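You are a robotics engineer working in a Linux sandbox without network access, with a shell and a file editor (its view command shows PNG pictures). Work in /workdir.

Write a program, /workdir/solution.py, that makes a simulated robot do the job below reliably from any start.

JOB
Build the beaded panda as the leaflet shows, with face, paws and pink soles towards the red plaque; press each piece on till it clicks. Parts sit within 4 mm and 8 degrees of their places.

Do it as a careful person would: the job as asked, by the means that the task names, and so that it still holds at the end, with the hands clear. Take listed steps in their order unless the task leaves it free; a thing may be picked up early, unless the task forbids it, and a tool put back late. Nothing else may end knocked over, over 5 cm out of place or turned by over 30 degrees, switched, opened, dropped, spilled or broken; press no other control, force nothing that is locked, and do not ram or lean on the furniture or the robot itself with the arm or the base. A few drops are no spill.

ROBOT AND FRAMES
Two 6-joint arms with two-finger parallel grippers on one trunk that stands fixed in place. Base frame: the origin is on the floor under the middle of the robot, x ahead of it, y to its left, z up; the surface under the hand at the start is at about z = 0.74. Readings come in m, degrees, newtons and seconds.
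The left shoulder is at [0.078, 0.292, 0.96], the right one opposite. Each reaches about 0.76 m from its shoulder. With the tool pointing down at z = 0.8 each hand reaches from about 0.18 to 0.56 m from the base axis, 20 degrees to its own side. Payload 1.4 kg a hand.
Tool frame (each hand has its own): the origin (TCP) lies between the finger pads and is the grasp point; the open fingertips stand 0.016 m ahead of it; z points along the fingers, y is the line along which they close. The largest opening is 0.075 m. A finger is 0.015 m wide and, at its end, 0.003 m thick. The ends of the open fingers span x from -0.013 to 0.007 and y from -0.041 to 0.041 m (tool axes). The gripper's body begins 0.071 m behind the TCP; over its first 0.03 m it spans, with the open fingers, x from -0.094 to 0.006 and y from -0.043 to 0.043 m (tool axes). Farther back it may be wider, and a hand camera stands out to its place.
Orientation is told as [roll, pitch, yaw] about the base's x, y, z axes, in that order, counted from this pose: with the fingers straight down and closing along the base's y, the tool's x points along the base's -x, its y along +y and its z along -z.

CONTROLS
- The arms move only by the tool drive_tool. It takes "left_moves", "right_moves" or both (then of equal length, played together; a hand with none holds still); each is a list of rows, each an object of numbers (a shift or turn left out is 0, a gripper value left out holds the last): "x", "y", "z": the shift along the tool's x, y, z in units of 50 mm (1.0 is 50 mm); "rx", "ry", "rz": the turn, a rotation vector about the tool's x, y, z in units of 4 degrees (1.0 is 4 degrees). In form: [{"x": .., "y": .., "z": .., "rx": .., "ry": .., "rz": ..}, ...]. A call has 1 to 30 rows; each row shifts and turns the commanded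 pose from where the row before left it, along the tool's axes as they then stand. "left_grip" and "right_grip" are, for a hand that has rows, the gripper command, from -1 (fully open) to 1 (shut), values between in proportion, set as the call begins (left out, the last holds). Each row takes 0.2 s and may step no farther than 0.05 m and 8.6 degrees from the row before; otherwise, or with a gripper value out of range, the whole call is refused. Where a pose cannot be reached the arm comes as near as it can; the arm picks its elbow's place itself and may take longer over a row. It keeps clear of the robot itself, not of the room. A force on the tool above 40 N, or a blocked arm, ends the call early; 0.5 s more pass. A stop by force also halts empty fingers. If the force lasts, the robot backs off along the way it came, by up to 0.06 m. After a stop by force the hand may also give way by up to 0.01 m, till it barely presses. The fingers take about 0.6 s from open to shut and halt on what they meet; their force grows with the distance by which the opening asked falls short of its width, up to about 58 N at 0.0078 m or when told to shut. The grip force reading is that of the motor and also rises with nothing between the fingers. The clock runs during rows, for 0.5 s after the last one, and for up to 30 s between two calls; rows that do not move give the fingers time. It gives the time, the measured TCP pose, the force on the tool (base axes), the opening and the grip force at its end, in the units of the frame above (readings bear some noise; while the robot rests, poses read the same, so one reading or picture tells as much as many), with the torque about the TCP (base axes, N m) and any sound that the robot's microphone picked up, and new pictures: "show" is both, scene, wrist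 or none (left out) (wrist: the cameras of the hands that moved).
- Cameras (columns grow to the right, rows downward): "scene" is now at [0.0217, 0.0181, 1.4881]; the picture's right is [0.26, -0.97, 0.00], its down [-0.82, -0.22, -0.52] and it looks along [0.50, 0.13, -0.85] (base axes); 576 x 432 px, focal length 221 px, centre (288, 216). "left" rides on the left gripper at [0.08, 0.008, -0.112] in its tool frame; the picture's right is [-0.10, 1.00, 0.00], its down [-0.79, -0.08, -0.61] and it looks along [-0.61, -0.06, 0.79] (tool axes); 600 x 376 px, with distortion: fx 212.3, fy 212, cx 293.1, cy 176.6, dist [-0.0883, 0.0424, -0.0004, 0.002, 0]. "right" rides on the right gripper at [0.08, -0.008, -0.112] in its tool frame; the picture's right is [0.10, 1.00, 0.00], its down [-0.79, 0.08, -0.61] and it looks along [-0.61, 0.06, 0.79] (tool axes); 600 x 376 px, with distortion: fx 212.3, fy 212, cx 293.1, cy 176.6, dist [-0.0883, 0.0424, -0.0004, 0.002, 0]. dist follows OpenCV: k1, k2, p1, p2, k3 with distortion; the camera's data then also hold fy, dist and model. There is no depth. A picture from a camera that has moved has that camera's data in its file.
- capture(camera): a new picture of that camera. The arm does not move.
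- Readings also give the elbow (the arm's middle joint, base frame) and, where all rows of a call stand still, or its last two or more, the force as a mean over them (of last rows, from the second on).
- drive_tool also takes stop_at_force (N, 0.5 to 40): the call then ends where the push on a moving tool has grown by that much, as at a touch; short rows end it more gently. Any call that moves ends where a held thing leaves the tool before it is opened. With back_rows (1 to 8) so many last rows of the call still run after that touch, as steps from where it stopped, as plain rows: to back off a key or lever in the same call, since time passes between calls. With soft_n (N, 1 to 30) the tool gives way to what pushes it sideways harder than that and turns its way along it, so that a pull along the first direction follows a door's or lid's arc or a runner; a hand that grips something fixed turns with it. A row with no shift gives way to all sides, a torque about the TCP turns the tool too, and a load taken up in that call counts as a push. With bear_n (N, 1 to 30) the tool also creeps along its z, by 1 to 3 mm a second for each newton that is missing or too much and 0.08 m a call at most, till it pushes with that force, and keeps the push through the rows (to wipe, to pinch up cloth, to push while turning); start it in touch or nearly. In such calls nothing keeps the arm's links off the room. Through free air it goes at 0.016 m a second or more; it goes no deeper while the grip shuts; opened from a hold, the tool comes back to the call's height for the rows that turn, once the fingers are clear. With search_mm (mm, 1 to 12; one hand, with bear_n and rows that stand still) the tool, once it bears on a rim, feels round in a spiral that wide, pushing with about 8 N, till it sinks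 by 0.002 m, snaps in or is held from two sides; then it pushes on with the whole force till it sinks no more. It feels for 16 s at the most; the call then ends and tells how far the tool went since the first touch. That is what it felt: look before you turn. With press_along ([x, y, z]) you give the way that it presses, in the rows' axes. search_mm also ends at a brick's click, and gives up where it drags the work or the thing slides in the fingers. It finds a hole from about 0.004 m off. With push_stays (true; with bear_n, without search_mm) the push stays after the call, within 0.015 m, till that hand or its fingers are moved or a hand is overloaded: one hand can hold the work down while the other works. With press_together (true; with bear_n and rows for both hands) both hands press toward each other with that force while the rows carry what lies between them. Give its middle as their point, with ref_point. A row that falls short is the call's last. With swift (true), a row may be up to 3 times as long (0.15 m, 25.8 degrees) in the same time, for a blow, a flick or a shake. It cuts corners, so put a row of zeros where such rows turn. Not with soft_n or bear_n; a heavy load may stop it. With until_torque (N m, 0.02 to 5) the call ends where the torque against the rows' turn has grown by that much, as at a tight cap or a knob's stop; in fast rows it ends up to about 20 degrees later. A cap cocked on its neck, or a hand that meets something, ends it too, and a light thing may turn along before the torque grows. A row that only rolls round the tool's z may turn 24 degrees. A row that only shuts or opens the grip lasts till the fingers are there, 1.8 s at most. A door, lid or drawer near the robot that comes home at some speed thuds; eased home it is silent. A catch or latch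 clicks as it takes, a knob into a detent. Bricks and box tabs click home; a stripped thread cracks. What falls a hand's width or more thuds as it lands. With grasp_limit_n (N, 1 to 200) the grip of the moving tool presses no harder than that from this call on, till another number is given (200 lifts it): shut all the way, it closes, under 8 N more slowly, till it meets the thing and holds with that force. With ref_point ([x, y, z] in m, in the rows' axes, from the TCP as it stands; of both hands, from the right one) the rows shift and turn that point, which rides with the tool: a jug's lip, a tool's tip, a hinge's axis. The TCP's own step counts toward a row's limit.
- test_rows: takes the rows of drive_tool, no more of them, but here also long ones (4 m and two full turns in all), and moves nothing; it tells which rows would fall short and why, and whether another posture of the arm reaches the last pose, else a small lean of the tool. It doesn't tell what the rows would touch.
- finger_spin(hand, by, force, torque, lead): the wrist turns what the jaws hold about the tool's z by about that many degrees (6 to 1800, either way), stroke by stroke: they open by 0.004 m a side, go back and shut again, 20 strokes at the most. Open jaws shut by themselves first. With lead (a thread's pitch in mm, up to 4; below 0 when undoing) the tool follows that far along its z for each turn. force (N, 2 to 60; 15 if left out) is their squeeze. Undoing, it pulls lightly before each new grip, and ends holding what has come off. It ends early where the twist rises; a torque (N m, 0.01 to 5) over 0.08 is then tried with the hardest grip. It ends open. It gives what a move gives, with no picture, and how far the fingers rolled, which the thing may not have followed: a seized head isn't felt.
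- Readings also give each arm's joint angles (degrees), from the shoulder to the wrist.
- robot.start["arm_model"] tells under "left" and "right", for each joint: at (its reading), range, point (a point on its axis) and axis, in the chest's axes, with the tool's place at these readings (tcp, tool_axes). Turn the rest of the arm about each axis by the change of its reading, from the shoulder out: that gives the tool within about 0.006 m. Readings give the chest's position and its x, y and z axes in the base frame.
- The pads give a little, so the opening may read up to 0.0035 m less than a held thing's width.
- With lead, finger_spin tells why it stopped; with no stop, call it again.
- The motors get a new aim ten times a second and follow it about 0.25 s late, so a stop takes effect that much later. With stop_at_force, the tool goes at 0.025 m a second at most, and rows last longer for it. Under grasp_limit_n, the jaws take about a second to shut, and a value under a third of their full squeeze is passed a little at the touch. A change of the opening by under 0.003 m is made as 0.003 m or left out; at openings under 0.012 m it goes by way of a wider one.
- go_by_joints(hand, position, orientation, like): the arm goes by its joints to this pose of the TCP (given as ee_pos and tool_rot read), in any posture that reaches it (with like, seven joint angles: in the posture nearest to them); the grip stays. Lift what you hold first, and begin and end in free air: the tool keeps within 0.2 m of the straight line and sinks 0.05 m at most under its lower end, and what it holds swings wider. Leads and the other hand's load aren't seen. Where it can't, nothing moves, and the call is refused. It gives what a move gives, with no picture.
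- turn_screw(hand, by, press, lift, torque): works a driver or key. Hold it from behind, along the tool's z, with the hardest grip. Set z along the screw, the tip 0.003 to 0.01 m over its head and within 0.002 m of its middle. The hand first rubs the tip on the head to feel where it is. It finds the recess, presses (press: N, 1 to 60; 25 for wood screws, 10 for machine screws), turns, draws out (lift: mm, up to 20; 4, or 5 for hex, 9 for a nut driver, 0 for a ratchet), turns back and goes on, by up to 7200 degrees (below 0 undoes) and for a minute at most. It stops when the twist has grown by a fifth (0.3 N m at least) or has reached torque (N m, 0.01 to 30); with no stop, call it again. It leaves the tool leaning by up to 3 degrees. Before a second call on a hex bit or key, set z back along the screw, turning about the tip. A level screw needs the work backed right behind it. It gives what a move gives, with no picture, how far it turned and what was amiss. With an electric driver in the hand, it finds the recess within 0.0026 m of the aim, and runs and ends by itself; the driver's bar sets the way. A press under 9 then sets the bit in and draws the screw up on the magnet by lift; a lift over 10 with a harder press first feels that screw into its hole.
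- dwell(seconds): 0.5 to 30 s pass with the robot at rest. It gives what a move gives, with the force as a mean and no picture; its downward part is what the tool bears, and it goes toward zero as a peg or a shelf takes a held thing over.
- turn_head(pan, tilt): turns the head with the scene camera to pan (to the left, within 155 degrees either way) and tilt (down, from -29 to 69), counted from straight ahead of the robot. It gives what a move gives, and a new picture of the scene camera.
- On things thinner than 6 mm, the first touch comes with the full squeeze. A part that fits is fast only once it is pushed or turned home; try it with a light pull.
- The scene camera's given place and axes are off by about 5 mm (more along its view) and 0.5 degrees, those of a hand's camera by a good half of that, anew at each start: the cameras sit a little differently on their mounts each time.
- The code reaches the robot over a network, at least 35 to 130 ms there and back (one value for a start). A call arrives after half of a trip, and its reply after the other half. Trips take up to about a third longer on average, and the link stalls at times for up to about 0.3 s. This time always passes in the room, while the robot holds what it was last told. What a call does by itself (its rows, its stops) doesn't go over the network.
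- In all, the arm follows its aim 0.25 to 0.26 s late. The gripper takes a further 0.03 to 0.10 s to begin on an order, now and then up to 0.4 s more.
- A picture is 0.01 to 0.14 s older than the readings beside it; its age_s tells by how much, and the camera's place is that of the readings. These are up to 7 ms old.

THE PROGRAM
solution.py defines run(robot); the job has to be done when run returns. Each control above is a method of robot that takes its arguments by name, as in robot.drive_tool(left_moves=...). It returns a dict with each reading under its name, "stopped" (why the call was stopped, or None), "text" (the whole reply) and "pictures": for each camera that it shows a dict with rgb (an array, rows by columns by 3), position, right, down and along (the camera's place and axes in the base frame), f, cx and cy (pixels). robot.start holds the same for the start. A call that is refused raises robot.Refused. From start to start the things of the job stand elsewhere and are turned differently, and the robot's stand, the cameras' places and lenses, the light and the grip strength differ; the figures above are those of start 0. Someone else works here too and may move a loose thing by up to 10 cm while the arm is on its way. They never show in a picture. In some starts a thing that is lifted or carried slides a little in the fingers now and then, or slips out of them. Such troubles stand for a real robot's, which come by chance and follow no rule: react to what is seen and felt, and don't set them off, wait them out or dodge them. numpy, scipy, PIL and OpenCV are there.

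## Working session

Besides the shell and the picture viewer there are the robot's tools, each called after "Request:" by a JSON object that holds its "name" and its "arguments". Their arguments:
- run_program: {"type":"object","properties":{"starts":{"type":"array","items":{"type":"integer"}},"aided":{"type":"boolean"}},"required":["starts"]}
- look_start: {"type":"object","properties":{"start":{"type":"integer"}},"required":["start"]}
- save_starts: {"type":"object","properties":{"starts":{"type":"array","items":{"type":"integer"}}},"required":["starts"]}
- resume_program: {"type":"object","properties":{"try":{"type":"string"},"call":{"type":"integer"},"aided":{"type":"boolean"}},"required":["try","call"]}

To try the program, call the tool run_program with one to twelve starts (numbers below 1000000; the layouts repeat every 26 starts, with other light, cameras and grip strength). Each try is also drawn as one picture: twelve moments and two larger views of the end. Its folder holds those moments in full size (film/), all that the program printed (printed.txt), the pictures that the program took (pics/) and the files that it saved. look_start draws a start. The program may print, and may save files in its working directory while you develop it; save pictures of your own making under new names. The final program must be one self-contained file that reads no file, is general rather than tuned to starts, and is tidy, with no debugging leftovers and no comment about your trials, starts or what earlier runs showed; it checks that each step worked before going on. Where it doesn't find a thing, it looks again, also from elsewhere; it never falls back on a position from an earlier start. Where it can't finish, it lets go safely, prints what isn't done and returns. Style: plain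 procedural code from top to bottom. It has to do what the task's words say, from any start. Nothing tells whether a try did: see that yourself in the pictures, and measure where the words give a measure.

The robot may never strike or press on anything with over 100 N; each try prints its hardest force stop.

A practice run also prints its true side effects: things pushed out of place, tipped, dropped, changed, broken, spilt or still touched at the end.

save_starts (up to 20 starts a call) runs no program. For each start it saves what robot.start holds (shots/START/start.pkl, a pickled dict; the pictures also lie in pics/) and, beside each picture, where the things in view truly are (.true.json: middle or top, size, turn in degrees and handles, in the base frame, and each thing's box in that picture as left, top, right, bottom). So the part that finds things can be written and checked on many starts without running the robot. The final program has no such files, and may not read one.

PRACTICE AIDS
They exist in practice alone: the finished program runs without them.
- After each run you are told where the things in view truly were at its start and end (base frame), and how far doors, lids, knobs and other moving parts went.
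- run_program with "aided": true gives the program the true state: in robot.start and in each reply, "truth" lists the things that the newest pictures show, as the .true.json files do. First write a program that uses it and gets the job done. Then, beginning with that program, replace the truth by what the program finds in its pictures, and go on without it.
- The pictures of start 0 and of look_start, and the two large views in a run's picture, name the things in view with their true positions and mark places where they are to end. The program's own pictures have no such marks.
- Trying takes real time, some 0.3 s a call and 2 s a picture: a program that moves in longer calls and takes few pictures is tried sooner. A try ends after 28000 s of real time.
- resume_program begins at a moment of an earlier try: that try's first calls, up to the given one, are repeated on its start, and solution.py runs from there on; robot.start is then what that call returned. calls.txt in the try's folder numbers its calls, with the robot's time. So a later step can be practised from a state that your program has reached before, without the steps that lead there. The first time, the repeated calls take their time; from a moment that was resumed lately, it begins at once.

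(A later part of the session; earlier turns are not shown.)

```bash
cd /workdir && cat src/70_locate.py src/72_toppled.py src/75_plan.py
```

```text
# ---------------------------------------------------------------- looking closely

def viewpoints(hand, centre, distance, count=2500):
    """Tool frames, clear of everything, from which the camera has a point in view from about this far."""
    bearing = np.arctan2(*(centre - SHOULDER[hand])[1::-1])
    sight = unit(np.c_[RANDOM.uniform(-0.45, 0.45, count), RANDOM.uniform(-0.55, -0.05, count), np.ones(count)])
    ahead = carry(mount(hand), sight * distance * RANDOM.uniform(1, 1.9, (count, 1)))
    poses = pose_of(np.c_[np.zeros((count, 3)), bearing + RANDOM.uniform(-2.1, 2.1, count), RANDOM.uniform(0, 45 * DEG, count)])
    poses[:, :3, 3] = centre - np.einsum("nab,nb->na", poses[:, :3, :3], ahead)
    poses = poses[joint_room(hand, poses) > 6 * DEG][:600]
    doubt = min(0.6 * np.sqrt(ARMS[hand]["spread"][3, 3]), 30 * MM)
    return poses[clearance(raised(poses, -14 * MM - doubt), bulk_of(hand, OPEN), WORLD["airways"][-1:]) > 0][:120]


def next_viewpoint(track, distance):
    """The tool frame from which the camera would learn most about the tracked thing."""
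    hand, heights = track["hand"], WORLD["maps"][0]
    marks = cloud(track["shape"], 4 * MM)
    marks = marks[RANDOM.choice(len(marks), 14)]
    placed, centre = carry(track["pose"], marks), carry(track["pose"], marks.mean(0))
    hiding = moved(np.linalg.inv(mount(hand)), gripper(opening_now(hand)) + load_of(hand))
    poses, gains = viewpoints(hand, centre, distance), []
    for T in poses:
        joints, eye = joints_for(hand, T), (T @ mount(hand))[:3, 3]
        M, change, scatter = expect(track, joints)
        seen, lines = carry(M, marks), placed[:, None] + unit(eye - placed)[:, None] * np.arange(20, 120, 6)[:, None] * MM
        free = np.all(lines[..., 2] > heights[cells(lines)] - 3 * MM, 1) | (placed[:, 2] < heights[cells(placed)] - 1 * MM)
        free &= (gap_to(hiding, seen) > 0.03) & (np.abs(seen[:, 0]) < 1.1 * seen[:, 2]) & (seen[:, 1] > -0.75 * seen[:, 2])
        flat = [carry(M @ nudge(step), marks[free]) for step in np.vstack([np.zeros(6), np.eye(6) * 1e-6])]
        flat = np.array([(p[:, :2] / p[:, 2:]).ravel() for p in flat])
        known = (flat[1:] - flat[0]) @ (flat[1:] - flat[0]).T * (120 / 1e-6) ** 2
        gain = np.linalg.slogdet(np.eye(6) + known @ (change @ track["spread"] @ change.T + scatter))[1]
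        gain -= np.linalg.slogdet(np.eye(6) + known @ scatter)[1]
        gain += 3 * np.mean([facing(M, *spot)[1].mean().clip(0, 0.7) for spot in track["spots"][1]] or [0])
        gain -= sum(np.exp(-np.sum((view["joints"] - joints) ** 2) / 0.5) for view in track["views"])
        gains.append(gain + 8 * free.mean() - 0.4 * np.abs(joints - joints_now(hand)).max() - 2 * np.hypot(*unit(eye - centre)[:2]) ** 2)
    if not gains:
        raise Trouble("no place to look from")
    return poses[np.argmax(gains)]


def look(track, distance):
    travel(track["hand"], next_viewpoint(track, distance))
    return snapshot(track["hand"])


def follow(hand, shape, spots, pictures, pose, spread, reach):
    """A track of a thing that lies within this reach of a frame in each of these pictures."""
    track = new_track(hand, shape, pose, spread, spots)
    found = [match([picture], shape, spots, pose, reach, [0])[1] for picture in pictures]
    for guesses in (found, [None] * len(found)):
        track["views"] = [view for view in map(observe, [track] * len(found), pictures, guesses) if view["match"] > 0.45]
        solve(track)
    return track


def vote(pictures, shape, spots, pose, reach, turns):
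    """How well the pictures show a shape near a frame, at each of these turns from it."""
    steps = np.linspace(-reach, reach, 41)
    return np.array([np.mean([match_view(picture, shape, spots, pose @ frame(turn=turn * Z), combos(steps, steps, [0])).max()
                              for picture in pictures]) for turn in turns])


def doubt_of(track):
    """How unsure the tracked thing's frame is as the hand sees it: shifts and turns."""
    if not track["views"]:
        return np.full(6, np.inf)
    change = expect(track, track["views"][-1]["joints"])[1]
    return np.sqrt(np.diag(change @ track["spread"] @ change.T))


def locate_part(hand, thing):
    """Looks at a loose thing from several sides, to tell what it is, where it stands and how it is turned."""
    name, pose, pictures = thing["name"], thing["pose"], []
    track = new_track(hand, loose_shape(name), pose, spread_of(6, 1.5, 0.3, 15), SPOTS.get(name, PLAIN))
    for count in range(1, 7):
        pictures.append(look(track, 0.2 if name == "stalk" else 0.14))
        votes = {kind: vote(pictures, loose_shape(kind), SPOTS.get(kind, PLAIN), pose, 22 * MM, turns_of(kind, 10))
                 for kind in (name, RIVALS.get(name, name))}
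        name = max(votes, key=lambda kind: votes[kind].max())
        shape, spots, score, turns = loose_shape(name), SPOTS.get(name, PLAIN), votes[name].max(), turns_of(name, 10)
        if score < 0.45 and count > 1:
            break
        turn = turns[np.argmax(votes[name])]
        others = [votes[kind].max() for kind in votes if kind != name]
        others += list(votes[name][np.cos((turns - turn) * 360 / SYMMETRY.get(name, 1)) < 0.5]) if name != "stalk" else []
        found = match(pictures[-1:], shape, spots, pose, 22 * MM, [turn])[1]
        track = follow(hand, shape, spots, pictures, found, spread_of(6, 1.5, 0.3, 8 if name in SYMMETRY else 0.5), 12 * MM)
        doubt = doubt_of(track)
        sure = score > max(others, default=0) + 0.04 and doubt[2] < 1.1 * MM and (name not in SYMMETRY or doubt[5] < 1.8 * DEG)
        if len(track["views"]) >= (2 if sure else 5):
            break
    if score < 0.45 or len(track["views"]) < 2:
        thing.update(misses=thing["misses"] + 1, known=False)
        raise Trouble("the " + thing["name"] + " is not where it seemed to be")
    thing.update(name=name, pose=upright(track["pose"]), known=True)
    update_maps()
    return track


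def locate_base(hand, views, reach, spread):
    """Looks at the plinth, with what is built on it, from several sides."""
    shape, pose, pictures = WORLD["built"], WORLD["base"], []
    track = new_track(hand, shape, pose, spread)
    while len(track["views"]) < views:
        if len(pictures) > 2 * len(track["views"]) + 2:
            WORLD["base_seen"] = None
            raise Trouble("the plinth is not where it seemed to be")
        pictures.append(look(track, 0.18))
        if len(pictures) <= 3:
            turns = combos([0] if WORLD["base_known"] else [0, 90, 180, 270], [-8, -4, 0, 4, 8]).sum(1) * DEG
            turn = turns[np.argmax(vote(pictures, shape, PLAIN, pose, reach, turns))]
            track = follow(hand, shape, PLAIN, pictures, pose @ frame(turn=turn * Z), spread, reach)
        else:
            track["views"] += [view for view in [observe(track, pictures[-1])] if view["match"] > 0.45]
            solve(track)
    WORLD.update(base=upright(track["pose"]), base_known=True)
    update_maps()
    return track, pictures


def calibrate(hand):
    """Learns an arm's errors from many views of the plinth, whose place then holds for both arms."""
    arm, seen = ARMS[hand], WORLD["base_seen"]
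    arm.update(first_errors(hand), failures=arm["failures"] + 1)
    learn_mount(hand, [snapshot(hand)])
    track, pictures = locate_base(hand, 7, 45 * MM, spread_of(2, 0.2, 0.05, 2.5))
    park(hand)
    survey()
    if WORLD["base_seen"] is not seen:
        raise Trouble("the plinth has been moved")
    learn_mount(hand, pictures)
    track = dict(new_track(hand, track["shape"], track["first"][1], spread_of(2, 0.2, 0.05, 2.5)), views=track["views"])
    solve(track)
    arm.update(errors=track["errors"], spread=track["spread"][:15, :15], calibrated=True, failures=0)


# ---------------------------------------------------------------- parts that have fallen

# The bare faces of each part, as (x, z, radius, up or down).
BARE = {"body": [(0, 0, 11.5, -1), (0, 50, 11, 1)], "head": [(0, 0, 11.5, -1), (17, 42, 7, 1), (-17, 42, 7, 1)], "foot": [(0, 0, 6, -1)],
        "ear": [(0, 0, 7, -1)], "tail": [(0, 0, 3.5, -1)], "yoke": [(0, 0, 11, -1), (0, 19, 10, 1)], "sprig": [(0, 0, 4, -1)], "stalk": []}
AROUND = np.c_[np.cos(np.arange(32) * np.pi / 16), np.sin(np.arange(32) * np.pi / 16)]
FINE = 0.5 * MM


def extent(name):
    """The middle of a part in its own frame, and how far it reaches from there."""
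    points = np.vstack([piece for piece, _ in SHAPES[name]])
    middle = (62 if name == "stalk" else GRIPS[name][0]) * MM * Z
    return middle, np.linalg.norm(points - middle, axis=1).max()


def close_up(picture, name, centre):
    """A part as a camera would see it that looks straight at it: how far its outline reaches each way, and maps of its surface."""
    ahead = carry(np.linalg.inv(picture["camera"]), centre)
    turn = frame(turn=Rotation.align_vectors([ahead], [Z])[0].as_rotvec())
    half, distance = int((extent(name)[1] + 16 * MM) / FINE), np.linalg.norm(ahead)
    grid = np.dstack(np.meshgrid(*[np.arange(-half, half + 1) * FINE] * 2))
    uv = pixels(picture, carry(turn, np.dstack([grid, np.full(grid.shape[:2], distance)])))
    rgb = colours_at(picture, uv)
    hidden = (ndimage.map_coordinates(picture["hidden"], uv.T[::-1], order=0, cval=1).T > 0)
    light = np.log(rgb.mean(-1).clip(0) + 12)
    xx, xy, yy = (ndimage.gaussian_filter(light, 1.6, order) for order in ((0, 2), (1, 1), (2, 0)))
    beads, near = (-(xx + yy) / 2 - np.hypot((xx - yy) / 2, xy)).clip(0), np.exp(-np.sum(grid ** 2, -1) / (0.3 * half * FINE) ** 2)
    beaded = cv2.dilate((beads > max(0.25 * np.percentile(beads[near > 0.2], 97), 0.004)).astype(np.uint8), disc(5))
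    beaded = cv2.erode(cv2.morphologyEx(beaded, cv2.MORPH_OPEN, disc(8)), disc(3)) > 0
    like = cv2.GaussianBlur(likeness(picture, rgb, SHAPES[name][0][1]), (0, 0), 1.5) > 0.5
    # Against something of its own colour, a part is told by its beads alone.
    for cue in (beaded | like, beaded):
        labels, count = ndimage.label(ndimage.binary_fill_holes(cv2.morphologyEx((cue & ~hidden).astype(np.uint8), cv2.MORPH_CLOSE, disc(3))))
        mask = labels == 1 + np.argmax(np.r_[ndimage.sum_labels(near, labels, 1 + np.arange(count)), 0])
        if mask.sum() == mask[4:-4, 4:-4].sum():
            break
    if mask.sum() < 200 or (cv2.dilate(mask.astype(np.uint8), disc(3))[hidden]).any():
        return None
    beads = cv2.GaussianBlur(beads * mask, (0, 0), 1.5)
    inner = cv2.erode(mask.astype(np.uint8), disc(2)) > 0
    evened = [cv2.GaussianBlur(light * mask, (0, 0), size) / (cv2.GaussianBlur(mask * 1.0, (0, 0), size) + 1e-6) for size in (3, 9)]
    maps = {"bare": (0.55 - beads / beads[mask].mean()).clip(-1) * inner, "hole": np.tanh((evened[1] - evened[0] - 0.08) / 0.12) * inner,
            "pink": 2 * likeness(picture, rgb, "pink") - 1, "dark": 2 * ramp(np.median(light[mask]) - light, 0.3, 0.9) * mask - 0.6}
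    return {"camera": picture["camera"] @ turn, "distance": distance, "reach": (grid[mask] @ AROUND.T).max(0), "maps": maps, "rgb": rgb, "mask": mask}


def marks_of(name):
    """Points on a part's surface that stand out, by kind, each with its normal and weight."""
    marks = {}
    k = np.arange(24) + 0.5
    round_ = np.sqrt(k / 24)[:, None] * np.c_[np.cos(2.4 * k), np.sin(2.4 * k), 0 * k]
    for x, z, radius, side in BARE[name]:
        marks.setdefault("bare", []).append(np.c_[(round_ * radius + [x, 0, z]) * MM, np.tile(np.r_[side * Z, radius / 24], (24, 1))])
    marks["hole"] = [np.r_[2 * MM * Z, -Z, 2.0][None]]
    colour, patches = SPOTS.get(name, PLAIN)
    for points, normals in patches:
        step = len(points) // 16 + 1
        marks.setdefault(colour, []).append(np.c_[points, normals, np.full(len(points), 3 * step / len(points))][::step])
    return {kind: np.vstack(rows) for kind, rows in marks.items()}


def rate_turns(view, name, centre, turns, parts=None):
    """How well a close-up shows the part with each of these turns about its middle, and by how much it is seen off."""
    def seen(points):
        points = points @ np.swapaxes(M[:, :3, :3], 1, 2) + M[:, None, :3, 3]
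        return points[..., :2] * (view["distance"] / points[..., 2:])

    M = (np.linalg.inv(view["camera"]) @ frame(centre, turns) @ frame(-extent(name)[0])).astype(np.float32)
    points = np.vstack([piece for piece, _ in SHAPES[name]])
    corners = points[np.unique(np.argmax(points @ ball((0, 0, 0), 1, "", -1, count=200)[0].T, 0))].astype(np.float32)
    misses = view["reach"] - (seen(corners) @ AROUND.T.astype(np.float32)).max(1)
    basis, weight = np.c_[AROUND, np.ones(len(AROUND))], np.ones(misses.shape)
    for _ in range(3):
        shift = np.linalg.solve((basis.T * weight[:, None]) @ basis + np.diag([0, 0, 8]), ((weight * misses) @ basis)[..., None])[..., 0]
        weight = 1 / (1 + ((misses - shift @ basis.T) / (0.8 * MM)) ** 2)
    score = 6 * np.log(weight).mean(1)
    if parts is not None: parts['sil']=score.copy()
    for kind, marks in marks_of(name).items():
        square = -np.einsum("nb,kb->nk", M[:, 2, :3], marks[:, 3:6])
        uv = (seen(marks[:, :3]) + shift[:, None, :2]) / FINE + len(view["maps"][kind]) // 2
        value = (ndimage.map_coordinates(view["maps"][kind], uv.T[::-1], order=1).T * ramp(square, 0.15, 0.7)) @ marks[:, 6]
        if parts is not None: parts[kind]=value
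        score += value
    return score, shift[:, :2]


def rate_poses(views, name, centre, turns, parts=None):
    """How well the close-ups show the part with each of these turns, resting on the table or the plinth, and where its middle then is."""
    scores, shifts = zip(*(rate_turns(view, name, centre, turns) for view in views))
    ways, shifts = np.vstack([view["camera"][:3, :2].T for view in views]), np.hstack(shifts)
    offset = np.linalg.solve(ways.T @ ways + 0.05 * np.eye(3), ways.T @ shifts.T).T
    points = np.vstack([piece for piece, _ in SHAPES[name]]) - extent(name)[0]
    bottom = centre[2] + offset[:, 2] + (frame(turn=turns)[:, 2, :3] @ points.T).min(1) - TABLE
    floating = np.minimum(np.abs(bottom), np.abs(bottom - 22 * MM)) / (2.5 * MM)
    if parts is not None: parts.update(bottom=bottom*1e3)
    return sum(scores) - np.log1p(((shifts - offset @ ways.T) / (2 * MM)) ** 2).sum(1) - 6 * np.log1p(floating ** 2 / 4).clip(max=2), centre + offset


# ---------------------------------------------------------------- planning
# The steps of the leaflet, each with its places in the plinth's frame, in mm.

STEPS = [("body", [(-12, 2, 22)]), ("foot", [(-34, -38, 22), (10, -38, 22)]), ("tail", [(-12, 44, 22)]), ("yoke", [(-12, 2, 72.5)]),
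         ("head", [(-12, 2, 91.7)]), ("ear", [(-29, 2, 133.7), (5, 2, 133.7)]), ("stalk", [(50, -13, 22)]), ("sprig", [(50, -13, 138)])]
# Where a part is gripped: at this height, with the fingertips no lower than that, and how wide it is there.
GRIPS = {"body": (24.5, 8, 55), "foot": (9.4, 2.5, 23), "tail": (9, 2.5, 19.5), "yoke": (8, 2.0, 55), "head": (20.7, 6, 54),
         "ear": (7.1, 2.0, 21.5), "stalk": (103, 85, 11), "sprig": (13, 8.5, 16)}
# What it costs to close the fingers at an angle to a part's x axis, in steps of 15 degrees up to 90.
SKEW = {"foot": [0, 3, 9, np.inf, np.inf, 9, 4], "yoke": [0, 5, 12] + [np.inf] * 4, "head": [0, 1, 2, 3, 5, np.inf, np.inf]}
HEADINGS = np.arange(24) * 15 * DEG
TILTS = np.arange(-30, 51, 10) * DEG
HOVER = 62 * MM


def pad_depth(height, floor, tilts):
    """How far ahead of the tool's origin a point at this height is gripped, for the fingertips to stay above the floor."""
    tips = (16 * np.cos(tilts) + np.maximum(7 * np.sin(tilts), -6 * np.sin(tilts))) * MM
    return (np.maximum(floor + tips - height, 3 * MM) + 3 * MM * np.sin(tilts)) / (np.cos(tilts) + 0.2 * np.sin(tilts))


def tool_frames(depths, tilts):
    """Tool frames, by heading and tilt, that have the origin between their pads at these depths."""
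    poses = pose_of(np.c_[np.zeros((len(HEADINGS) * len(tilts), 3)), combos(HEADINGS, tilts)]).reshape(len(HEADINGS), len(tilts), 4, 4)
    return poses @ frame(-np.c_[0.2 * depths - 3 * MM, 0 * depths, depths])


def grasps(name):
    """The tool's frames in the part's frame, by heading and tilt."""
    height, floor, _ = np.array(GRIPS[name]) * MM
    return frame(height * Z + (name == "yoke") * 2 * MM * Y) @ tool_frames(pad_depth(height, floor, TILTS), TILTS)


def part_frame(thing):
    return thing["pose"] @ STALK_IN_HOLDER if thing["name"] == "stalk" else thing["pose"]


def stretch(hand, poses):
    """What it costs the arm to come down to these tool frames; infinite where it cannot."""
    hover = np.maximum(TABLE + HOVER + 15 * MM - poses[..., 2:3, 3], 35 * MM)
    room = np.minimum(joint_room(hand, poses), joint_room(hand, raised(poses, hover)) + 2 * DEG)
    return np.where((room > 4 * DEG) & (hand in usable_hands()), 4 * ramp(room, 18 * DEG, 4 * DEG) ** 2, np.inf)


def crowding(poses, opening, maps, need):
    kept = clearance(poses, hand_points(opening), maps)
    return np.where(kept >= need, np.array([9, 4, 1.5, 0.6, 0])[kept], np.inf)


def effort(hand, poses, opening, maps, need):
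    cost = stretch(hand, poses)
    cost[np.isfinite(cost)] += crowding(poses[np.isfinite(cost)], opening, maps, need)
    return cost


def pick_effort(hand, name, pose, maps):
    return effort(hand, pose @ grasps(name), min(GRIPS[name][2] * MM + 14 * MM, OPEN), maps, 2)


def place_effort(hand, name, pose, maps):
    return effort(hand, pose @ grasps(name), GRIPS[name][2] * MM + 6 * MM, maps, 1)


def grasp_cost(name):
    """Favours a slight tilt, a grip that does not twist the part, and a camera that faces the part's front."""
    skew = np.round(np.abs(wrap(2 * HEADINGS - np.pi)) / (30 * DEG)).astype(int)
    cost = np.array(SKEW.get(name, [0] * 7))[skew] + 0.7 * (name in ("foot", "head")) * (1 - np.sin(HEADINGS)) / 2
    on_paws = np.where((name == "yoke") & (np.sin(HEADINGS) < 0)[:, None], [np.inf] * 4 + [6, 0, 0, 0, 0], 0)
    return cost[:, None] + np.array([5, 3, 1.5, 0.3, 0, 0, 0.7, 2, 5]) + on_paws


def like_turns(name):
    """The turns, in steps of the headings, that leave a part looking the same."""
    return range(0, len(HEADINGS), 1 if name == "stalk" else max(SYMMETRY.get(name, 0) // 15, 1))


def best_transfer(name, picks, places):
    """The cost, hand, grasp and the part's turn of the cheapest way from a pick to a place, given their efforts by hand."""
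    costs = np.array([[picks[hand] + grasp_cost(name) + np.roll(places[hand], -turn, 0) + 0.3 * abs(wrap(HEADINGS[turn]))
                       for turn in like_turns(name)] for hand in HANDS])
    hand, turn, heading, tilt = np.unravel_index(np.argmin(costs), costs.shape)
    return costs.min(), HANDS[hand], grasps(name)[heading, tilt], frame(turn=HEADINGS[like_turns(name)[turn]] * Z)


def free_spots(maps, radius, count):
    """Spots in the middle of the table, spread out, that have this much room round them."""
    room = ndimage.distance_transform_edt((maps[0] < TABLE + 1 * MM) & WORLD["tabletop"]) * CELL
    merit = np.minimum(room, radius + 35 * MM) - 0.15 * np.linalg.norm((SPOTS_OF_TABLE[..., :2] - [0.4, 0]) * [1.5, 1], axis=-1)
    merit[(room < radius) | ~WORK_AREA] = -np.inf
    spots = []
    while len(spots) < count and np.isfinite(merit.max()):
        spots.append(SPOTS_OF_TABLE.reshape(-1, 3)[np.argmax(merit)])
        merit[np.linalg.norm(SPOTS_OF_TABLE - spots[-1], axis=-1) < 70 * MM] = -np.inf
    return spots


def plan_move(thing, places, without):
    """How to bring a loose part to one of these places: straight, or by way of a free spot where it can be gripped anew."""
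    name, maps = thing["name"], chart(without)
    picks = {hand: pick_effort(hand, name, part_frame(thing), maps) for hand in HANDS}
    goals = [{hand: place_effort(hand, name, WORLD["base"] @ frame(np.array(place) * MM), maps) for hand in HANDS} for place in places]
    plans = []
    for place, goal in zip(places, goals):
        cost, hand, grasp, turn = best_transfer(name, picks, goal)
        plans.append({"cost": cost, "hand": hand, "grasp": grasp, "place": place, "target": frame(np.array(place) * MM) @ turn})
    if min(plan["cost"] for plan in plans) > 4 and name != "stalk":
        for spot in free_spots(maps, 55 * MM, 10):
            there = {hand: pick_effort(hand, name, standing(*spot[:2]), maps) for hand in HANDS}
            for turn in range(len(HEADINGS) // len(like_turns(name))):
                turned = {hand: np.roll(there[hand], -turn, 0) for hand in HANDS}
                cost, hand, grasp, again = best_transfer(name, picks, turned)
                cost += 4 + min(best_transfer(name, turned, goal)[0] for goal in goals)
                plans.append({"cost": cost, "hand": hand, "grasp": grasp, "place": None, "target": standing(*spot[:2], HEADINGS[turn]) @ again})
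    return min(plans, key=lambda plan: plan["cost"])


def plan_righting(thing):
    """How to turn a toppled part as near upright as one grip allows: the hand leans one way to take it, the other to put it down."""
    name, pose, maps = thing["name"], thing["pose"], chart(thing)
    height, _, width = np.array(GRIPS[name]) * MM
    leans = np.arange(-40, 46, 5) * DEG
    frames = tool_frames(np.full(len(leans), pad_depth(min(height, width / 2), 2 * MM, leans).max()), leans)
    picks = frame(carry(pose, height * Z), np.arctan2(pose[1, 2], pose[0, 2]) * Z) @ frames
    sits = np.linalg.inv(picks) @ pose
    left = np.arccos((frames[0] @ sits[:, :, None])[..., 2, 2].clip(-1, 1))
    skew = np.sin(HEADINGS)[:, None] ** 2 * (10 if name in ("body", "tail", "ear", "head") else 100)
    plans = [{"cost": np.inf}]
    for hand in HANDS:
        pick = effort(hand, picks, min(width + 14 * MM, OPEN), maps, 2) + skew
        for spot in free_spots(maps, 60 * MM, 8):
            there = effort(hand, frame(spot + width / 2 * Z) @ frames, width + 12 * MM, maps, 2)
            # A part that needs a second turn is put down so that the hand can lean the other way there.
            puts = np.where(left[..., None] > 15 * DEG, (there + there[:, ::-1].clip(max=12)).T, there.T)
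            costs = (pick[:, :, None] + 20 * np.abs(left - WORLD.get("goal", 0)))[..., None] + puts
            heading, lean, second, turn = np.unravel_index(np.argmin(costs), costs.shape)
            target = frames[turn, second] @ sits[heading, lean]
            lowest = min(carry(target, piece)[:, 2].min() for piece, _ in SHAPES[name])
            plans.append({"cost": costs.min(), "hand": hand, "grasp": np.linalg.inv(sits[heading, lean]), "place": None,
                          "target": frame(spot - lowest * Z) @ target})
    return min(plans, key=lambda plan: plan["cost"])


def building_effort(bases, steps):
    """What it costs to press the parts of these steps on, with the plinth at each of these frames."""
    built, total = WORLD["built"], 0
    for name, places in steps:
        for place in np.array(places) * MM:
            poses = frame(place) @ grasps(name)
            maps = relief(cloud(moved(standing(0.5, 0), built), 2.5 * MM))
            cost = crowding(standing(0.5, 0) @ poses, GRIPS[name][2] * MM + 6 * MM, maps, 1) + grasp_cost(name)
            usable = cost < cost.min() + 6
            usable[1::2] &= usable.sum() < 60
            total += np.min([stretch(hand, bases[:, None] @ poses[usable]) + cost[usable] for hand in HANDS], (0, 2)).clip(max=40)
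            built = built + moved(frame(place), SHAPES[name])
    return total


def plan_shift(steps):
    """A way to slide the plinth, by the body, to where the parts of these steps go on with less effort; none if it may stay."""
    body, base = frame(np.array(STEPS[0][1][0]) * MM), WORLD["base"]
    room = ndimage.distance_transform_edt((chart(base=False)[0] < TABLE + 1 * MM) & WORLD["tabletop"]) * CELL
    moves = combos(np.arange(-120, 121, 20) * MM, np.arange(-120, 121, 20) * MM, np.array([-90, -65, -45, -26, -13, 0, 13, 26, 45, 65, 90]) * DEG)
    lengths = np.hypot(*moves.T[:2])
    moves, lengths = moves[np.argsort(lengths + 0.05 * np.abs(moves[:, 2]))], lengths[np.argsort(lengths + 0.05 * np.abs(moves[:, 2]))]
    shares = moves[:, None] * np.linspace(0, 1, 11)[:, None]
    ways = frame(shares * [1, 1, 0]) @ base @ body @ frame(turn=shares * Z) @ np.linalg.inv(body)
    free = room[cells(carry(ways, cloud(PLINTH[:1], 12 * MM)))].min(-1)
    clear = np.all(free >= np.clip(free[0, 0], 4 * MM, 12 * MM), 1) & (free[:, -1] >= min(free[0, 0], 26 * MM)) & (ways[:, -1, 0, 3] > 0.3)
    clear[0] = True
    costs = (4 + 15 * lengths + 1.5 * np.abs(moves[:, 2]) + 2 * ((lengths > 42 * MM) | (np.abs(moves[:, 2]) > 27 * DEG)))[clear]
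    costs[0] = 0
    ways = ways[clear]
    costs += building_effort(ways[:, -1], steps)
    poses = body @ grasps("body")
    for index in np.argsort(costs)[:min(np.sum(costs < costs[0]), 30)]:
        efforts = np.array([pick_effort(hand, "body", base @ body, WORLD["maps"]) + grasp_cost("body")
                            + stretch(hand, ways[index, 5::5, None, None] @ poses).sum(0) for hand in HANDS])
        hand, heading, tilt = np.unravel_index(np.argmin(efforts), efforts.shape)
        if efforts.min() < 8:
            return {"hand": HANDS[hand], "grasp": poses[heading, tilt], "way": np.linalg.inv(base) @ ways[index]}
    return None
```

```bash
cd /workdir && cat src/80_handle.py src/90_main.py dev/aid.py dev/ed.py dev/shots.py
```

```text
# ---------------------------------------------------------------- handling the parts

def height_over(hand, T):
    return tool_now(hand)[2, 3] - T[2, 3]


def hover_over(hand, T, opening=None):
    """Travels to the lowest clear place straight over a tool frame."""
    poses = raised(T, np.arange(30, 160, 4)[:, None] * MM)
    kept = clearance(raised(poses, -8 * MM), bulk_of(hand, opening or opening_now(hand)), WORLD["airways"])
    travel(hand, poses[np.argmax(np.minimum(kept, 3))], opening)


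def sink(hand, T, height, step=12 * MM):
    """Lets the hand down gently, straight over a tool frame, to this height. Tells whether it got there."""
    start, lagging = height_over(hand, T), 0
    for level in np.linspace(start, height, int(max(start - height, 0) / step) + 2)[1:]:
        ease(hand, raised(T, level))
        lagging = lagging + 1 if height_over(hand, T) > level + 1 * MM + step / 3 else 0
        if lagging > 1:
            return False
    return True


def settle(hand, T):
    """Corrects the hand's place till it is at a true tool frame."""
    for _ in range(4):
        if np.linalg.norm(between(tool_now(hand), T)[:3]) < 0.6 * MM:
            break
        ease(hand, T)


def rise(hand, height):
    T = tool_now(hand)
    ARMS[hand].update(lag=np.zeros(6), goal=None)
    drive(hand, list(joints_for(hand, raised(T, np.linspace(0, height, 4)[1:, None]))), 8 * MM)


def grip(hand, opening):
    drive(hand, [], opening=opening)


def update(track, picture, what):
    """Adds a view to a track, and gives the thing's frame as it lies from there."""
    view = observe(track, picture)
    if view["match"] < 0.35:
        raise Trouble("the " + what + " has been moved")
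    track["views"].append(view)
    solve(track)
    return anchored(track, view)


def fit_load(hand, picture, sizes):
    """Fits the held part, which may have moved by about so many mm and degrees: ahead, aside and up from where it is gripped."""
    held = ARMS[hand]["held"]
    part = tool_now(hand) @ mount(hand) @ held["frame"]
    pads = np.linalg.inv(part) @ frame(carry(part, GRIPS[held["name"]][0] * MM * Z), stance_of(tool_now(hand))[3] * Z)
    spread = adjoint(pads) @ np.diag(np.square(sizes * np.repeat([MM, DEG], 3))) @ adjoint(pads).T
    if held["name"] not in SYMMETRY or held["name"] == "stalk":
        spread[5] = spread[:, 5] = 0
    hiding = moved(np.linalg.inv(mount(hand)), gripper(picture["opening"]))
    return fit_view(picture, SHAPES[held["name"]], held["frame"], spread + np.eye(6) * 1e-9, hiding, SPOTS.get(held["name"], PLAIN))


def grain(picture):
    """The fine detail of a picture, evened out for light and shade."""
    light = np.log(picture["rgb"].astype(np.float32).mean(-1) + 12)
    fine = cv2.GaussianBlur(light, (0, 0), 0.8) - cv2.GaussianBlur(light, (0, 0), 3)
    return fine / np.sqrt(cv2.GaussianBlur(fine * fine, (0, 0), 5) + 0.03 ** 2)


def same_beads(held, picture):
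    """Whether the held part's beads lie where they lay in the last picture of it."""
    before = held["picture"]
    mask = stencil(before["hidden"].shape, [pixels(before, piece) for piece, _ in moved(held["frame"], SHAPES[held["name"]])])
    mask = (cv2.dilate(mask, disc(2)) > cv2.dilate(before["hidden"].astype(np.uint8), disc(2))).astype(np.float32)
    x, y, width, height = cv2.boundingRect(mask.astype(np.uint8))
    mask, old, new = mask[y:y + height, x:x + width], grain(before)[y:y + height, x:x + width], np.pad(grain(picture), 8)[y:y + height + 16, x:x + width + 16]
    alike = cv2.matchTemplate(new, old * mask, cv2.TM_CCORR) / np.sqrt(cv2.matchTemplate(new * new, mask, cv2.TM_CCORR) * np.sum(old * old * mask))
    return alike[7:10, 7:10].max() > max(0.38, alike.max() - 0.1)


def check_load(hand, picture):
    """Makes sure that the held part has not slid in the fingers; if it has, finds how it sits now."""
    held = ARMS[hand]["held"]
    if abs(picture["opening"] - held["opening"]) > 4 * MM:
        raise Trouble("the " + held["name"] + " has slipped from the fingers")
    if not same_beads(held, picture):
        start, views = held["frame"], []
        for drop in np.arange(-8, 17, 4) * MM:
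            held["frame"] = start @ frame(-drop * Z)
            views.append(fit_load(hand, picture, np.array([1.5, 0.5, 2, 1, 4, 2])))
            views[-1]["match"] -= 10 * abs(drop)
        held["frame"] = max(views, key=lambda view: view["match"])["frame"]
        marks = np.array([0, GRIPS[held["name"]][0] * MM])[:, None] * Z
        if np.abs(pixels(picture, carry(start, marks)) - pixels(picture, carry(held["frame"], marks))).max() > 3:
            held["picture"] = picture
            raise Trouble("the " + held["name"] + " has slid in the fingers")
    held["picture"] = picture


def pick_up(hand, thing, track, grasp):
    """Grips a located part, lifts it, and finds how it sits in the hand."""
    name, width = thing["name"], GRIPS[thing["name"]][2] * MM
    part = part_frame(dict(thing, pose=track["pose"]))
    hover_over(hand, part @ grasp, min(width + 14 * MM, OPEN))
    for height in (16 * MM, 0):
        part = part_frame(dict(thing, pose=update(track, snapshot(hand), name)))
        if not sink(hand, part @ grasp, height):
            raise Trouble("the fingers met something on the way to the " + name)
    settle(hand, part @ grasp)
    grip(hand, 0)
    core, whole = (np.ptp(np.vstack([piece for piece, _ in pieces]) @ grasp[:3, 1]) for pieces in (SHAPES[name][:1], SHAPES[name]))
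    if not core - 5 * MM < opening_now(hand) < whole + 3 * MM:
        release(hand, min(width + 14 * MM, OPEN))
        raise Trouble("the fingers did not close on the " + name)
    picture = snapshot(hand)
    sits = np.linalg.inv(tool_now(hand)) @ part
    sits[1, 3] -= carry(sits, GRIPS[name][0] * MM * Z)[1]
    held = ARMS[hand]["held"] = {"name": name, "frame": np.linalg.inv(mount(hand)) @ sits, "opening": opening_now(hand), "picture": picture}
    WORLD["things"] = [other for other in WORLD["things"] if other is not thing] + [dict(thing, name="holder")] * (name == "stalk")
    update_maps()
    rise(hand, 45 * MM)
    picture = snapshot(hand)
    held["frame"] = fit_load(hand, picture, np.array([1.5, 0.7, 0.8, 1, 1, 4]))["frame"]
    check_load(hand, picture)


def holding_at(hand, T):
    """The tool's frame at which the held part has this frame."""
    return T @ np.linalg.inv(mount(hand) @ ARMS[hand]["held"]["frame"])


def release(hand, opening):
    """Takes the load off the fingers and opens them."""
    for _ in range(3):
        try:
            drive(hand, [joints_now(hand)], 15 * MM)
            return grip(hand, opening)
        except Trouble as trouble:
            print(trouble)


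def let_go(hand):
    release(hand, min(opening_now(hand) + 10 * MM, OPEN))
    ARMS[hand]["held"] = None
    rise(hand, 30 * MM)


def put_down(hand, pose):
    """Sets the held part on the table."""
    name, T = ARMS[hand]["held"]["name"], holding_at(hand, pose)
    hover_over(hand, T)
    if sink(hand, T, 8 * MM):
        sink(hand, T, -14 * MM, 3 * MM)
    let_go(hand)
    WORLD["things"].append({"name": name, "pose": pose, "seen": pose, "known": True, "misses": 0, "scores": {name: 1}})
    update_maps()


def pushing(hand, joints, point, force):
    """The command that makes the soft joints push straight down at a point with this force."""
    return joints - force * (adjoint(frame(-point)) @ forward(hand, joints)[1])[2] / STIFFNESS


def press(hand, point):
    """Presses down harder and harder till there is a click; the soft joints are eased off after each push."""
    joints = joints_now(hand)
    give = np.linalg.norm(between(tool_reading(hand), forward(hand, pushing(hand, joints, point, 1))[0])[:3])
    eased = 0
    for force in (5, 12, 18, 23, 28, 33):
        if WORLD["clicked"]:
            break
        forces = np.r_[np.arange(eased + 4, force, 4), [force] * 3]
        eased = min(force, 60 * MM / give)
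        try:
            drive(hand, [pushing(hand, joints, point, each) for each in np.r_[forces, np.arange(force - 8, eased, -8), eased]], 22 * MM)
        except NoWay:
            eased = 0
    ARMS[hand].update(lag=np.zeros(6), goal=None)


def press_on(hand, track, target):
    """Brings the held part to its place on the tracked plinth, feels its way onto the peg and presses it home."""
    name = ARMS[hand]["held"]["name"]
    mouth = (12 if name == "stalk" else 8) * MM
    # A part that comes to rest lower than this has taken the peg.
    seated = ((8.2 if name == "head" else 5.5) + 1.5 * WORLD["refusals"]) * MM
    hover_over(hand, holding_at(hand, track["pose"] @ target))
    WORLD["clicked"] = False
    for height in (mouth + 10 * MM, mouth + 4 * MM):
        picture = snapshot(hand)
        check_load(hand, picture)
        place = update(track, picture, "plinth") @ target
        sink(hand, holding_at(hand, place), height, 8 * MM)
    heading = stance_of(tool_now(hand))[3]
    for ahead, aside in [(0, 0), (2.5, 0), (-2.5, 0), (0, 2.5), (0, -2.5), (4.5, 2), (-4.5, -2), (4.5, -2), (-4.5, 2)]:
        T = frame(carry(frame(turn=heading * Z), np.array([ahead, aside, 0]) * MM)) @ holding_at(hand, place)
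        settle(hand, raised(T, mouth + 3 * MM))
        sink(hand, T, -2 * MM, 2 * MM)
        level = height_over(hand, T)
        if level < seated:
            press(hand, place[:3, 3])
            seated = level - 1 * MM
        if WORLD["clicked"]:
            return
        drive(hand, [joints_now(hand)], 15 * MM)
        ease(hand, raised(T, mouth + 4 * MM))
        picture = snapshot(hand)
        check_load(hand, picture)
        place = update(track, picture, "plinth") @ target
    WORLD["refusals"] += 1
    raise Trouble("the " + name + " does not go on")


def slide_base(hand, grasp, way):
    """Takes the plinth by the body and slides it along a way."""
    track = locate_base(hand, 2, 20 * MM, spread_of(3, 1, 0.2, 2))[0]
    hover_over(hand, track["pose"] @ grasp, OPEN)
    base = update(track, snapshot(hand), "plinth")
    if not sink(hand, base @ grasp, 0):
        raise Trouble("the fingers met something on the way to the body")
    settle(hand, base @ grasp)
    grip(hand, 0)
    try:
        drive(hand, list(joints_for(hand, raised(base @ way @ grasp, 3 * MM))), 8 * MM)
        ease(hand, base @ way[-1] @ grasp)
    finally:
        WORLD.update(base=upright(tool_now(hand) @ np.linalg.inv(grasp)), base_known=False)
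        release(hand, OPEN)
        update_maps()


# ---------------------------------------------------------------- the job
# WORLD["steps"] lists what is still to be built, each step with its open places.

def usable_hands():
    """A hand that can't be calibrated is left out, as long as the other one can."""
    return [hand for hand in HANDS if ARMS[hand]["failures"] < 3] or HANDS


def nearest_hand(pose):
    return min(usable_hands(), key=lambda hand: np.linalg.norm(pose[:3, 3] - SHOULDER[hand]))


def ready(hand):
    """Tells whether a hand is calibrated; if it is not, that is done instead."""
    WORLD["hand"] = hand
    if ARMS[hand]["calibrated"]:
        return True
    calibrate(hand)
    return False


def resting_place(hand):
    """Where, and turned how, the held part is most easily put down."""
    poses = np.array([[standing(*spot[:2], turn) for turn in HEADINGS] for spot in free_spots(WORLD["maps"], 45 * MM, 12)]).reshape(-1, 4, 4)
    costs = effort(hand, holding_at(hand, poses), opening_now(hand) + 10 * MM, WORLD["maps"], 2)
    if not np.isfinite(costs).any():
        raise Trouble("no room to put a part down")
    return poses[np.argmin(costs)]


def clear_hands():
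    """Parks both hands and looks at the table; a part that a hand still holds is then put down."""
    for hand in HANDS:
        if ARMS[hand]["held"] and opening_now(hand) < 1 * MM:
            ARMS[hand]["held"] = None
        park(hand)
    survey()
    for hand in HANDS:
        if ARMS[hand]["held"]:
            put_down(hand, resting_place(hand))
            park(hand)


def fasten(hand, track, place, target):
    """Presses the held part on, and ticks its place off once it has clicked."""
    name, places = WORLD["steps"][0]
    WORLD["clicked"] = False
    try:
        press_on(hand, track, target)
    finally:
        if WORLD["clicked"]:
            rest = [other for other in places if other != place]
            WORLD.update(steps=[(name, rest)] * bool(rest) + WORLD["steps"][1:], built=WORLD["built"] + moved(target, SHAPES[name]),
                         refusals=0, moves=0, troubles=0)
            update_maps()
            let_go(hand)


def add_part(name, places):
    """Takes a part one move nearer to one of these places."""
    thing = likeliest(name)
    if thing is None:
        raise Trouble("no " + name + " in sight")
    plan = plan_move(dict(thing, name=name), places, thing)
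    hand = plan["hand"] if np.isfinite(plan["cost"]) else nearest_hand(thing["pose"])
    if not ready(hand):
        return
    base = locate_base(hand, 2, 20 * MM, spread_of(3, 1, 0.2, 2))[0]
    track = locate_part(hand, thing)
    if thing["name"] != name:
        return
    plan = plan_move(thing, places, thing)
    if not np.isfinite(plan["cost"]):
        thing["misses"] += 1
        raise Trouble("no way to move the " + name)
    if plan["hand"] != hand:
        return
    pick_up(hand, thing, track, plan["grasp"])
    if plan["place"] is None:
        put_down(hand, plan["target"])
    else:
        fasten(hand, base, plan["place"], plan["target"])


def next_move():
    """Does the next thing that the job needs: finds the plinth, slides it to where the hands get at it, or moves a part."""
    name, places = WORLD["steps"][0]
    if not WORLD["base_known"]:
        hand = nearest_hand(WORLD["base"])
        if ready(hand):
            locate_base(hand, 2, 25 * MM, spread_of(5, 1, 0.2, 4))
        return
    shift = plan_shift(WORLD["steps"][:3]) if name in ("foot", "tail") else None
    if shift is None:
        add_part(name, places)
    elif ready(shift["hand"]):
        slide_base(shift["hand"], shift["grasp"], shift["way"])


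def begin(robot):
    WORLD.update(robot=robot, reply=robot.start, clicked=False, things=[], built=PLINTH, base_seen=None, steps=STEPS, hand=HANDS[0],
                 refusals=0, moves=0, troubles=0, airways=relief(np.zeros((0, 3)), TABLE + 0.15))
    for hand in HANDS:
        ARMS[hand] = dict(first_errors(hand), mount=np.linalg.inv(tool_reading(hand)) @ camera_of(robot.start["pictures"][hand]),
                          held=None, calibrated=False, failures=0)
        jump(hand, joints_for(hand, parked(hand)))
    robot.turn_head(pan=10, tilt=57)


def run(robot):
    begin(robot)
    while WORLD["steps"] and WORLD["moves"] < 30:
        WORLD["moves"] += 1
        try:
            clear_hands()
            next_move()
        except (Trouble, robot.Refused) as trouble:
            print(trouble)
            WORLD["troubles"] += 1
            if WORLD["troubles"] % 5 == 0:
                ARMS[WORLD["hand"]]["calibrated"] = False
    for _ in range(4):
        try:
            clear_hands()
            break
        except (Trouble, robot.Refused) as trouble:
            print(trouble)
    print("Not done: " + ", ".join(name for name, _ in WORLD["steps"]) if WORLD["steps"] else "The panda is built.")


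import pickle,time,traceback
np.set_printoptions(precision=1,suppress=True,linewidth=190)
OUT=open('out.txt','w')
def log(*a):
    _print('%6.1f'%WORLD['reply']['clock'],*a,file=OUT); OUT.flush()
_print=print
def print(*a):
    _print(*a); log('PRINT',*a)
NAME={'panda body':'body','panda shoulder yoke':'yoke','panda head':'head','panda ear':'ear','panda foot':'foot','panda tail':'tail','bamboo stalk':'stalk','bamboo sprig':'sprig','panda plinth':'plinth'}
OFF={'yoke':(0,8.5),'head':(0,2.3),'sprig':(-6.5,0)}
def true_pose(t): return frame([*t['centre'][:2],t['foot_top_z'][0]],t['yaw']*DEG*Z)@frame(np.r_[OFF.get(NAME[t['name']],(0,0)),0]*MM)
def truth_near(name,T):
    c=[t for t in WORLD['reply'].get('truth',[]) if NAME.get(t['name'])==name]
    if not c: return ''
    t=min(c,key=lambda t:apart(true_pose(t),T)); P=true_pose(t); sym=SYMMETRY.get(name,1)
    return 'TRUE-est %s yaw %.1f tilt %s'%((P[:3,3]-T[:3,3])*1e3,((yaw_of(P)-yaw_of(T))/DEG+sym/2)%sym-sym/2,t['tilt'])
def show(T): return '%s yaw %.1f'%(T[:3,3]*1e3,yaw_of(T)/DEG)
def wrapped(name,after=None,before=None):
    f=globals()[name]
    def g(*a,**k):
        if before: before(*a,**k)
        r=f(*a,**k)
        if after: after(r,*a,**k)
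        return r
    globals()[name]=g
VERBOSE=0.02
FINE=False
def _sent(r,hand,rows,**k):
    ex=[l for l in r['text'].split('\n') if not any(l.startswith(k) for k in ('left_','right_','chest','head','left joints','right joints','clock','pictures','stops so far'))]
    if ex: log('   send',hand,len(rows),ex,'F',r[hand+'_ft_force'],'w',r[hand+'_grip_width'])
wrapped('send',_sent)
def _pic(): return max([int(f[:3]) for f in __import__('os').listdir('pics')],default=0) if __import__('os').path.isdir('pics') else 0
wrapped('survey',lambda r:log('survey base',show(WORLD['base_seen']),' '.join('%s%s(%d,%d)%.2f'%(t['name'],'!'*t['known'],*t['pose'][:2,3]*1e3,max(t['scores'].values())) for t in WORLD['things'])))
wrapped('calibrate',lambda r,h:log('calibrated',h,ARMS[h]['errors'][:6]/DEG,ARMS[h]['errors'][6:12]*1e3,ARMS[h]['errors'][12:]/DEG))
wrapped('locate_part',lambda tr,h,t:log('located',h,t['name'],show(tr['pose']),'doubt',doubt_of(tr)/np.repeat([MM,DEG],3),[(round(float(v['match']),2),round(v['strain'])) for v in tr['views']],truth_near(t['name'],tr['pose'])))
wrapped('locate_base',lambda r,h,*a:log('base',h,show(r[0]['pose']),len(r[1]),[(round(float(v['match']),2),round(v['strain'])) for v in r[0]['views']],truth_near('plinth',r[0]['pose'])))
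wrapped('plan_move',lambda p,t,*a:log('plan',t['name'],p['hand'],'%.1f'%p['cost'],p['place'],'grasp',stance_of(p['grasp'])[3:]/DEG,show(p['target'])))
wrapped('update',lambda T,tr,pic,what:log('   update',what,show(T),'vs track',(T[:3,3]-tr['pose'][:3,3])*1e3,'match %.2f n %d strain %.0f'%(tr['views'][-1]['match'],tr['views'][-1]['points'],tr['views'][-1]['strain']),truth_near(what,T)))
def _load(v,h,pic,sz):
    H=ARMS[h]['held']; d=between(H['frame'],v['frame']); R=(mount(h)@H['frame'])[:3,:3]
    log('   load',H['name'],'w %.1f'%(pic['opening']*1e3),'shift(tool)',R@d[:3]*1e3,'turn(tool)',R@d[3:]/DEG,'match %.2f n %d'%(v['match'],v['points']),truth_near(H['name'],pic['camera']@v['frame']))
wrapped('fit_load',_load)
wrapped('sink',lambda r,h,T,z,*a:log('   sink to %.1f'%(z*1e3),r,'off',(tool_now(h)[:3,3]-T[:3,3])*1e3,'F',WORLD['reply'][h+'_ft_force']))
_press=press
def press(hand,point):
    T0=tool_now(hand); d=drive
    def dd(*a,**k):
        d(*a,**k); log('      press moved',(tool_now(hand)[:3,3]-T0[:3,3])*1e3,between(T0,tool_now(hand))[3:]/DEG,'part z %.1f'%(((tool_now(hand)@mount(hand)@ARMS[hand]['held']['frame'])[2,3]-point[2])*1e3 if ARMS[hand]['held'] else 0),'F',WORLD['reply'][hand+'_ft_force'],WORLD['clicked'])
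    globals()['drive']=dd
    try: return _press(hand,point)
    finally: globals()['drive']=d
wrapped('put_down',lambda r,h,p:log('put down',show(p)))
wrapped('press_on',lambda r,h,tr,p:log('PRESSED ON',show(p)))
wrapped('plan_shift',lambda p,*a:p and log('shift',p['hand'],stance_of(p['grasp'])[3:]/DEG,show(p['way'][-1])))
wrapped('same_beads',lambda r,*a:r or log('   beads differ'))
SHOTS=open('shots.pkl','wb')
def _shot(P,h):
    pickle.dump(dict({k:v for k,v in P.items() if k not in ('rgb','hidden','maps')},hand=h,t=WORLD['reply']['clock'],png=cv2.imencode('.png',P['rgb'][...,::-1])[1],truth=WORLD['reply'].get('truth'),
        arm=dict(ARMS[h],held=ARMS[h]['held'] and dict(ARMS[h]['held'],picture=None)),base=WORLD['base']),SHOTS); SHOTS.flush()
wrapped('snapshot',_shot)
_run=run
def run(robot):
    try:
        _run(robot); verdict(robot)
    except Exception:
        log(traceback.format_exc()); raise
def verdict(robot):
    tr=robot.capture(camera='scene').get('truth')
    if not tr: return
    B=[true_pose(t) for t in tr if t['name']=='panda plinth']
    if not B: return log('RESULT no plinth')
    out=[];ok=True
    for name,places in STEPS:
        for p in places:
            c=[(between(B[0]@frame(np.array(p)*MM),true_pose(t)),t) for t in tr if NAME.get(t['name'])==name]
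            if not c: out.append(name+' unseen'); continue
            d,t=min(c,key=lambda e:np.linalg.norm(e[0][:3])); sym=SYMMETRY.get(name,1) if name!='stalk' else 1; yaw=(d[5]/DEG+sym/2)%sym-sym/2
            good=np.linalg.norm(d[:3])<3.5*MM and abs(yaw)<8; ok&=good
            out.append('%s%s %.1f/%.0f'%('' if good else 'BAD ',name,np.linalg.norm(d[:3])*1e3,yaw))
    log('RESULT','ok' if ok else 'FAIL',' '.join(out))
def sub(f,old,new,cnt=1):
    f='/workdir/src/'+[g for g in __import__('os').listdir('/workdir/src') if g.startswith(f)][0] if f[0].isdigit() else f
    s=open(f).read(); assert old in s,(f,old); open(f,'w').write(s.replace(old,new) if cnt==0 else s.replace(old,new,cnt))
def cut(f,a,b,new):
    f='/workdir/src/'+[g for g in __import__('os').listdir('/workdir/src') if g.startswith(f)][0] if f[0].isdigit() else f
    s=open(f).read(); i=s.index(a); j=s.index(b,i) if b else len(s); open(f,'w').write(s[:i]+new+s[j:])
exec(open('/workdir/dev/load.py').read())
NAME={'panda body':'body','panda shoulder yoke':'yoke','panda head':'head','panda ear':'ear','panda foot':'foot','panda tail':'tail','bamboo stalk':'stalk','bamboo sprig':'sprig','panda plinth':'plinth'}
def shots(run):
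    out=[]
    with open('/workdir/runs/%s/shots.pkl'%run,'rb') as f:
        while True:
            try: out.append(pickle.load(f))
            except EOFError: break
    return out
def pic(S,t=None):
    s=S if t is None else min(S,key=lambda s:abs(s['t']-t))
    P=dict(s,rgb=cv2.imdecode(s['png'],1)[...,::-1].copy(),maps={})
    ARMS[s['hand']]=s['arm']
    P['hidden']=covered(P,moved(np.linalg.inv(mount(s['hand'])),gripper(s['opening'])))
    return P
def overlay(P,shapes,box=None,k=3):
    im=cv2.resize(P['rgb'],None,fx=k,fy=k,interpolation=cv2.INTER_CUBIC)
    for shape,col in shapes:
        pts=outline(P,shape,[])[0]
        for u,v in pixels(P,pts): cv2.circle(im,(int((u+.5)*k),int((v+.5)*k)),1,col,-1)
    if box: im=im[box[1]*k:box[3]*k,box[0]*k:box[2]*k]
    return im
def scenes(run):
    return sorted(glob.glob('/workdir/runs/%s/pics/*scene.png'%run),key=lambda f:int(f.split('/')[-1].split('_')[0]))
def scene(f):
    j=json.load(open(f[:-4]+'.json')); P=dict(j,rgb=cv2.imread(f)[...,::-1].copy())
    return P
def built_upto(n):
    b=list(PLINTH)
    for name,p in [(n_,p) for n_,ps in STEPS for p in ps][:n]: b=b+moved(frame(np.array(p)*MM),SHAPES[name])
    return b
```

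```bash
cd /workdir && sed -i '/^FINE=False$/d;/^VERBOSE=0.02$/d' dev/aid.py && cat src/*.py dev/aid.py > solution.py && python -c "import solution" ; rm -f out.txt shots.pkl
```

```text
(no output)
```

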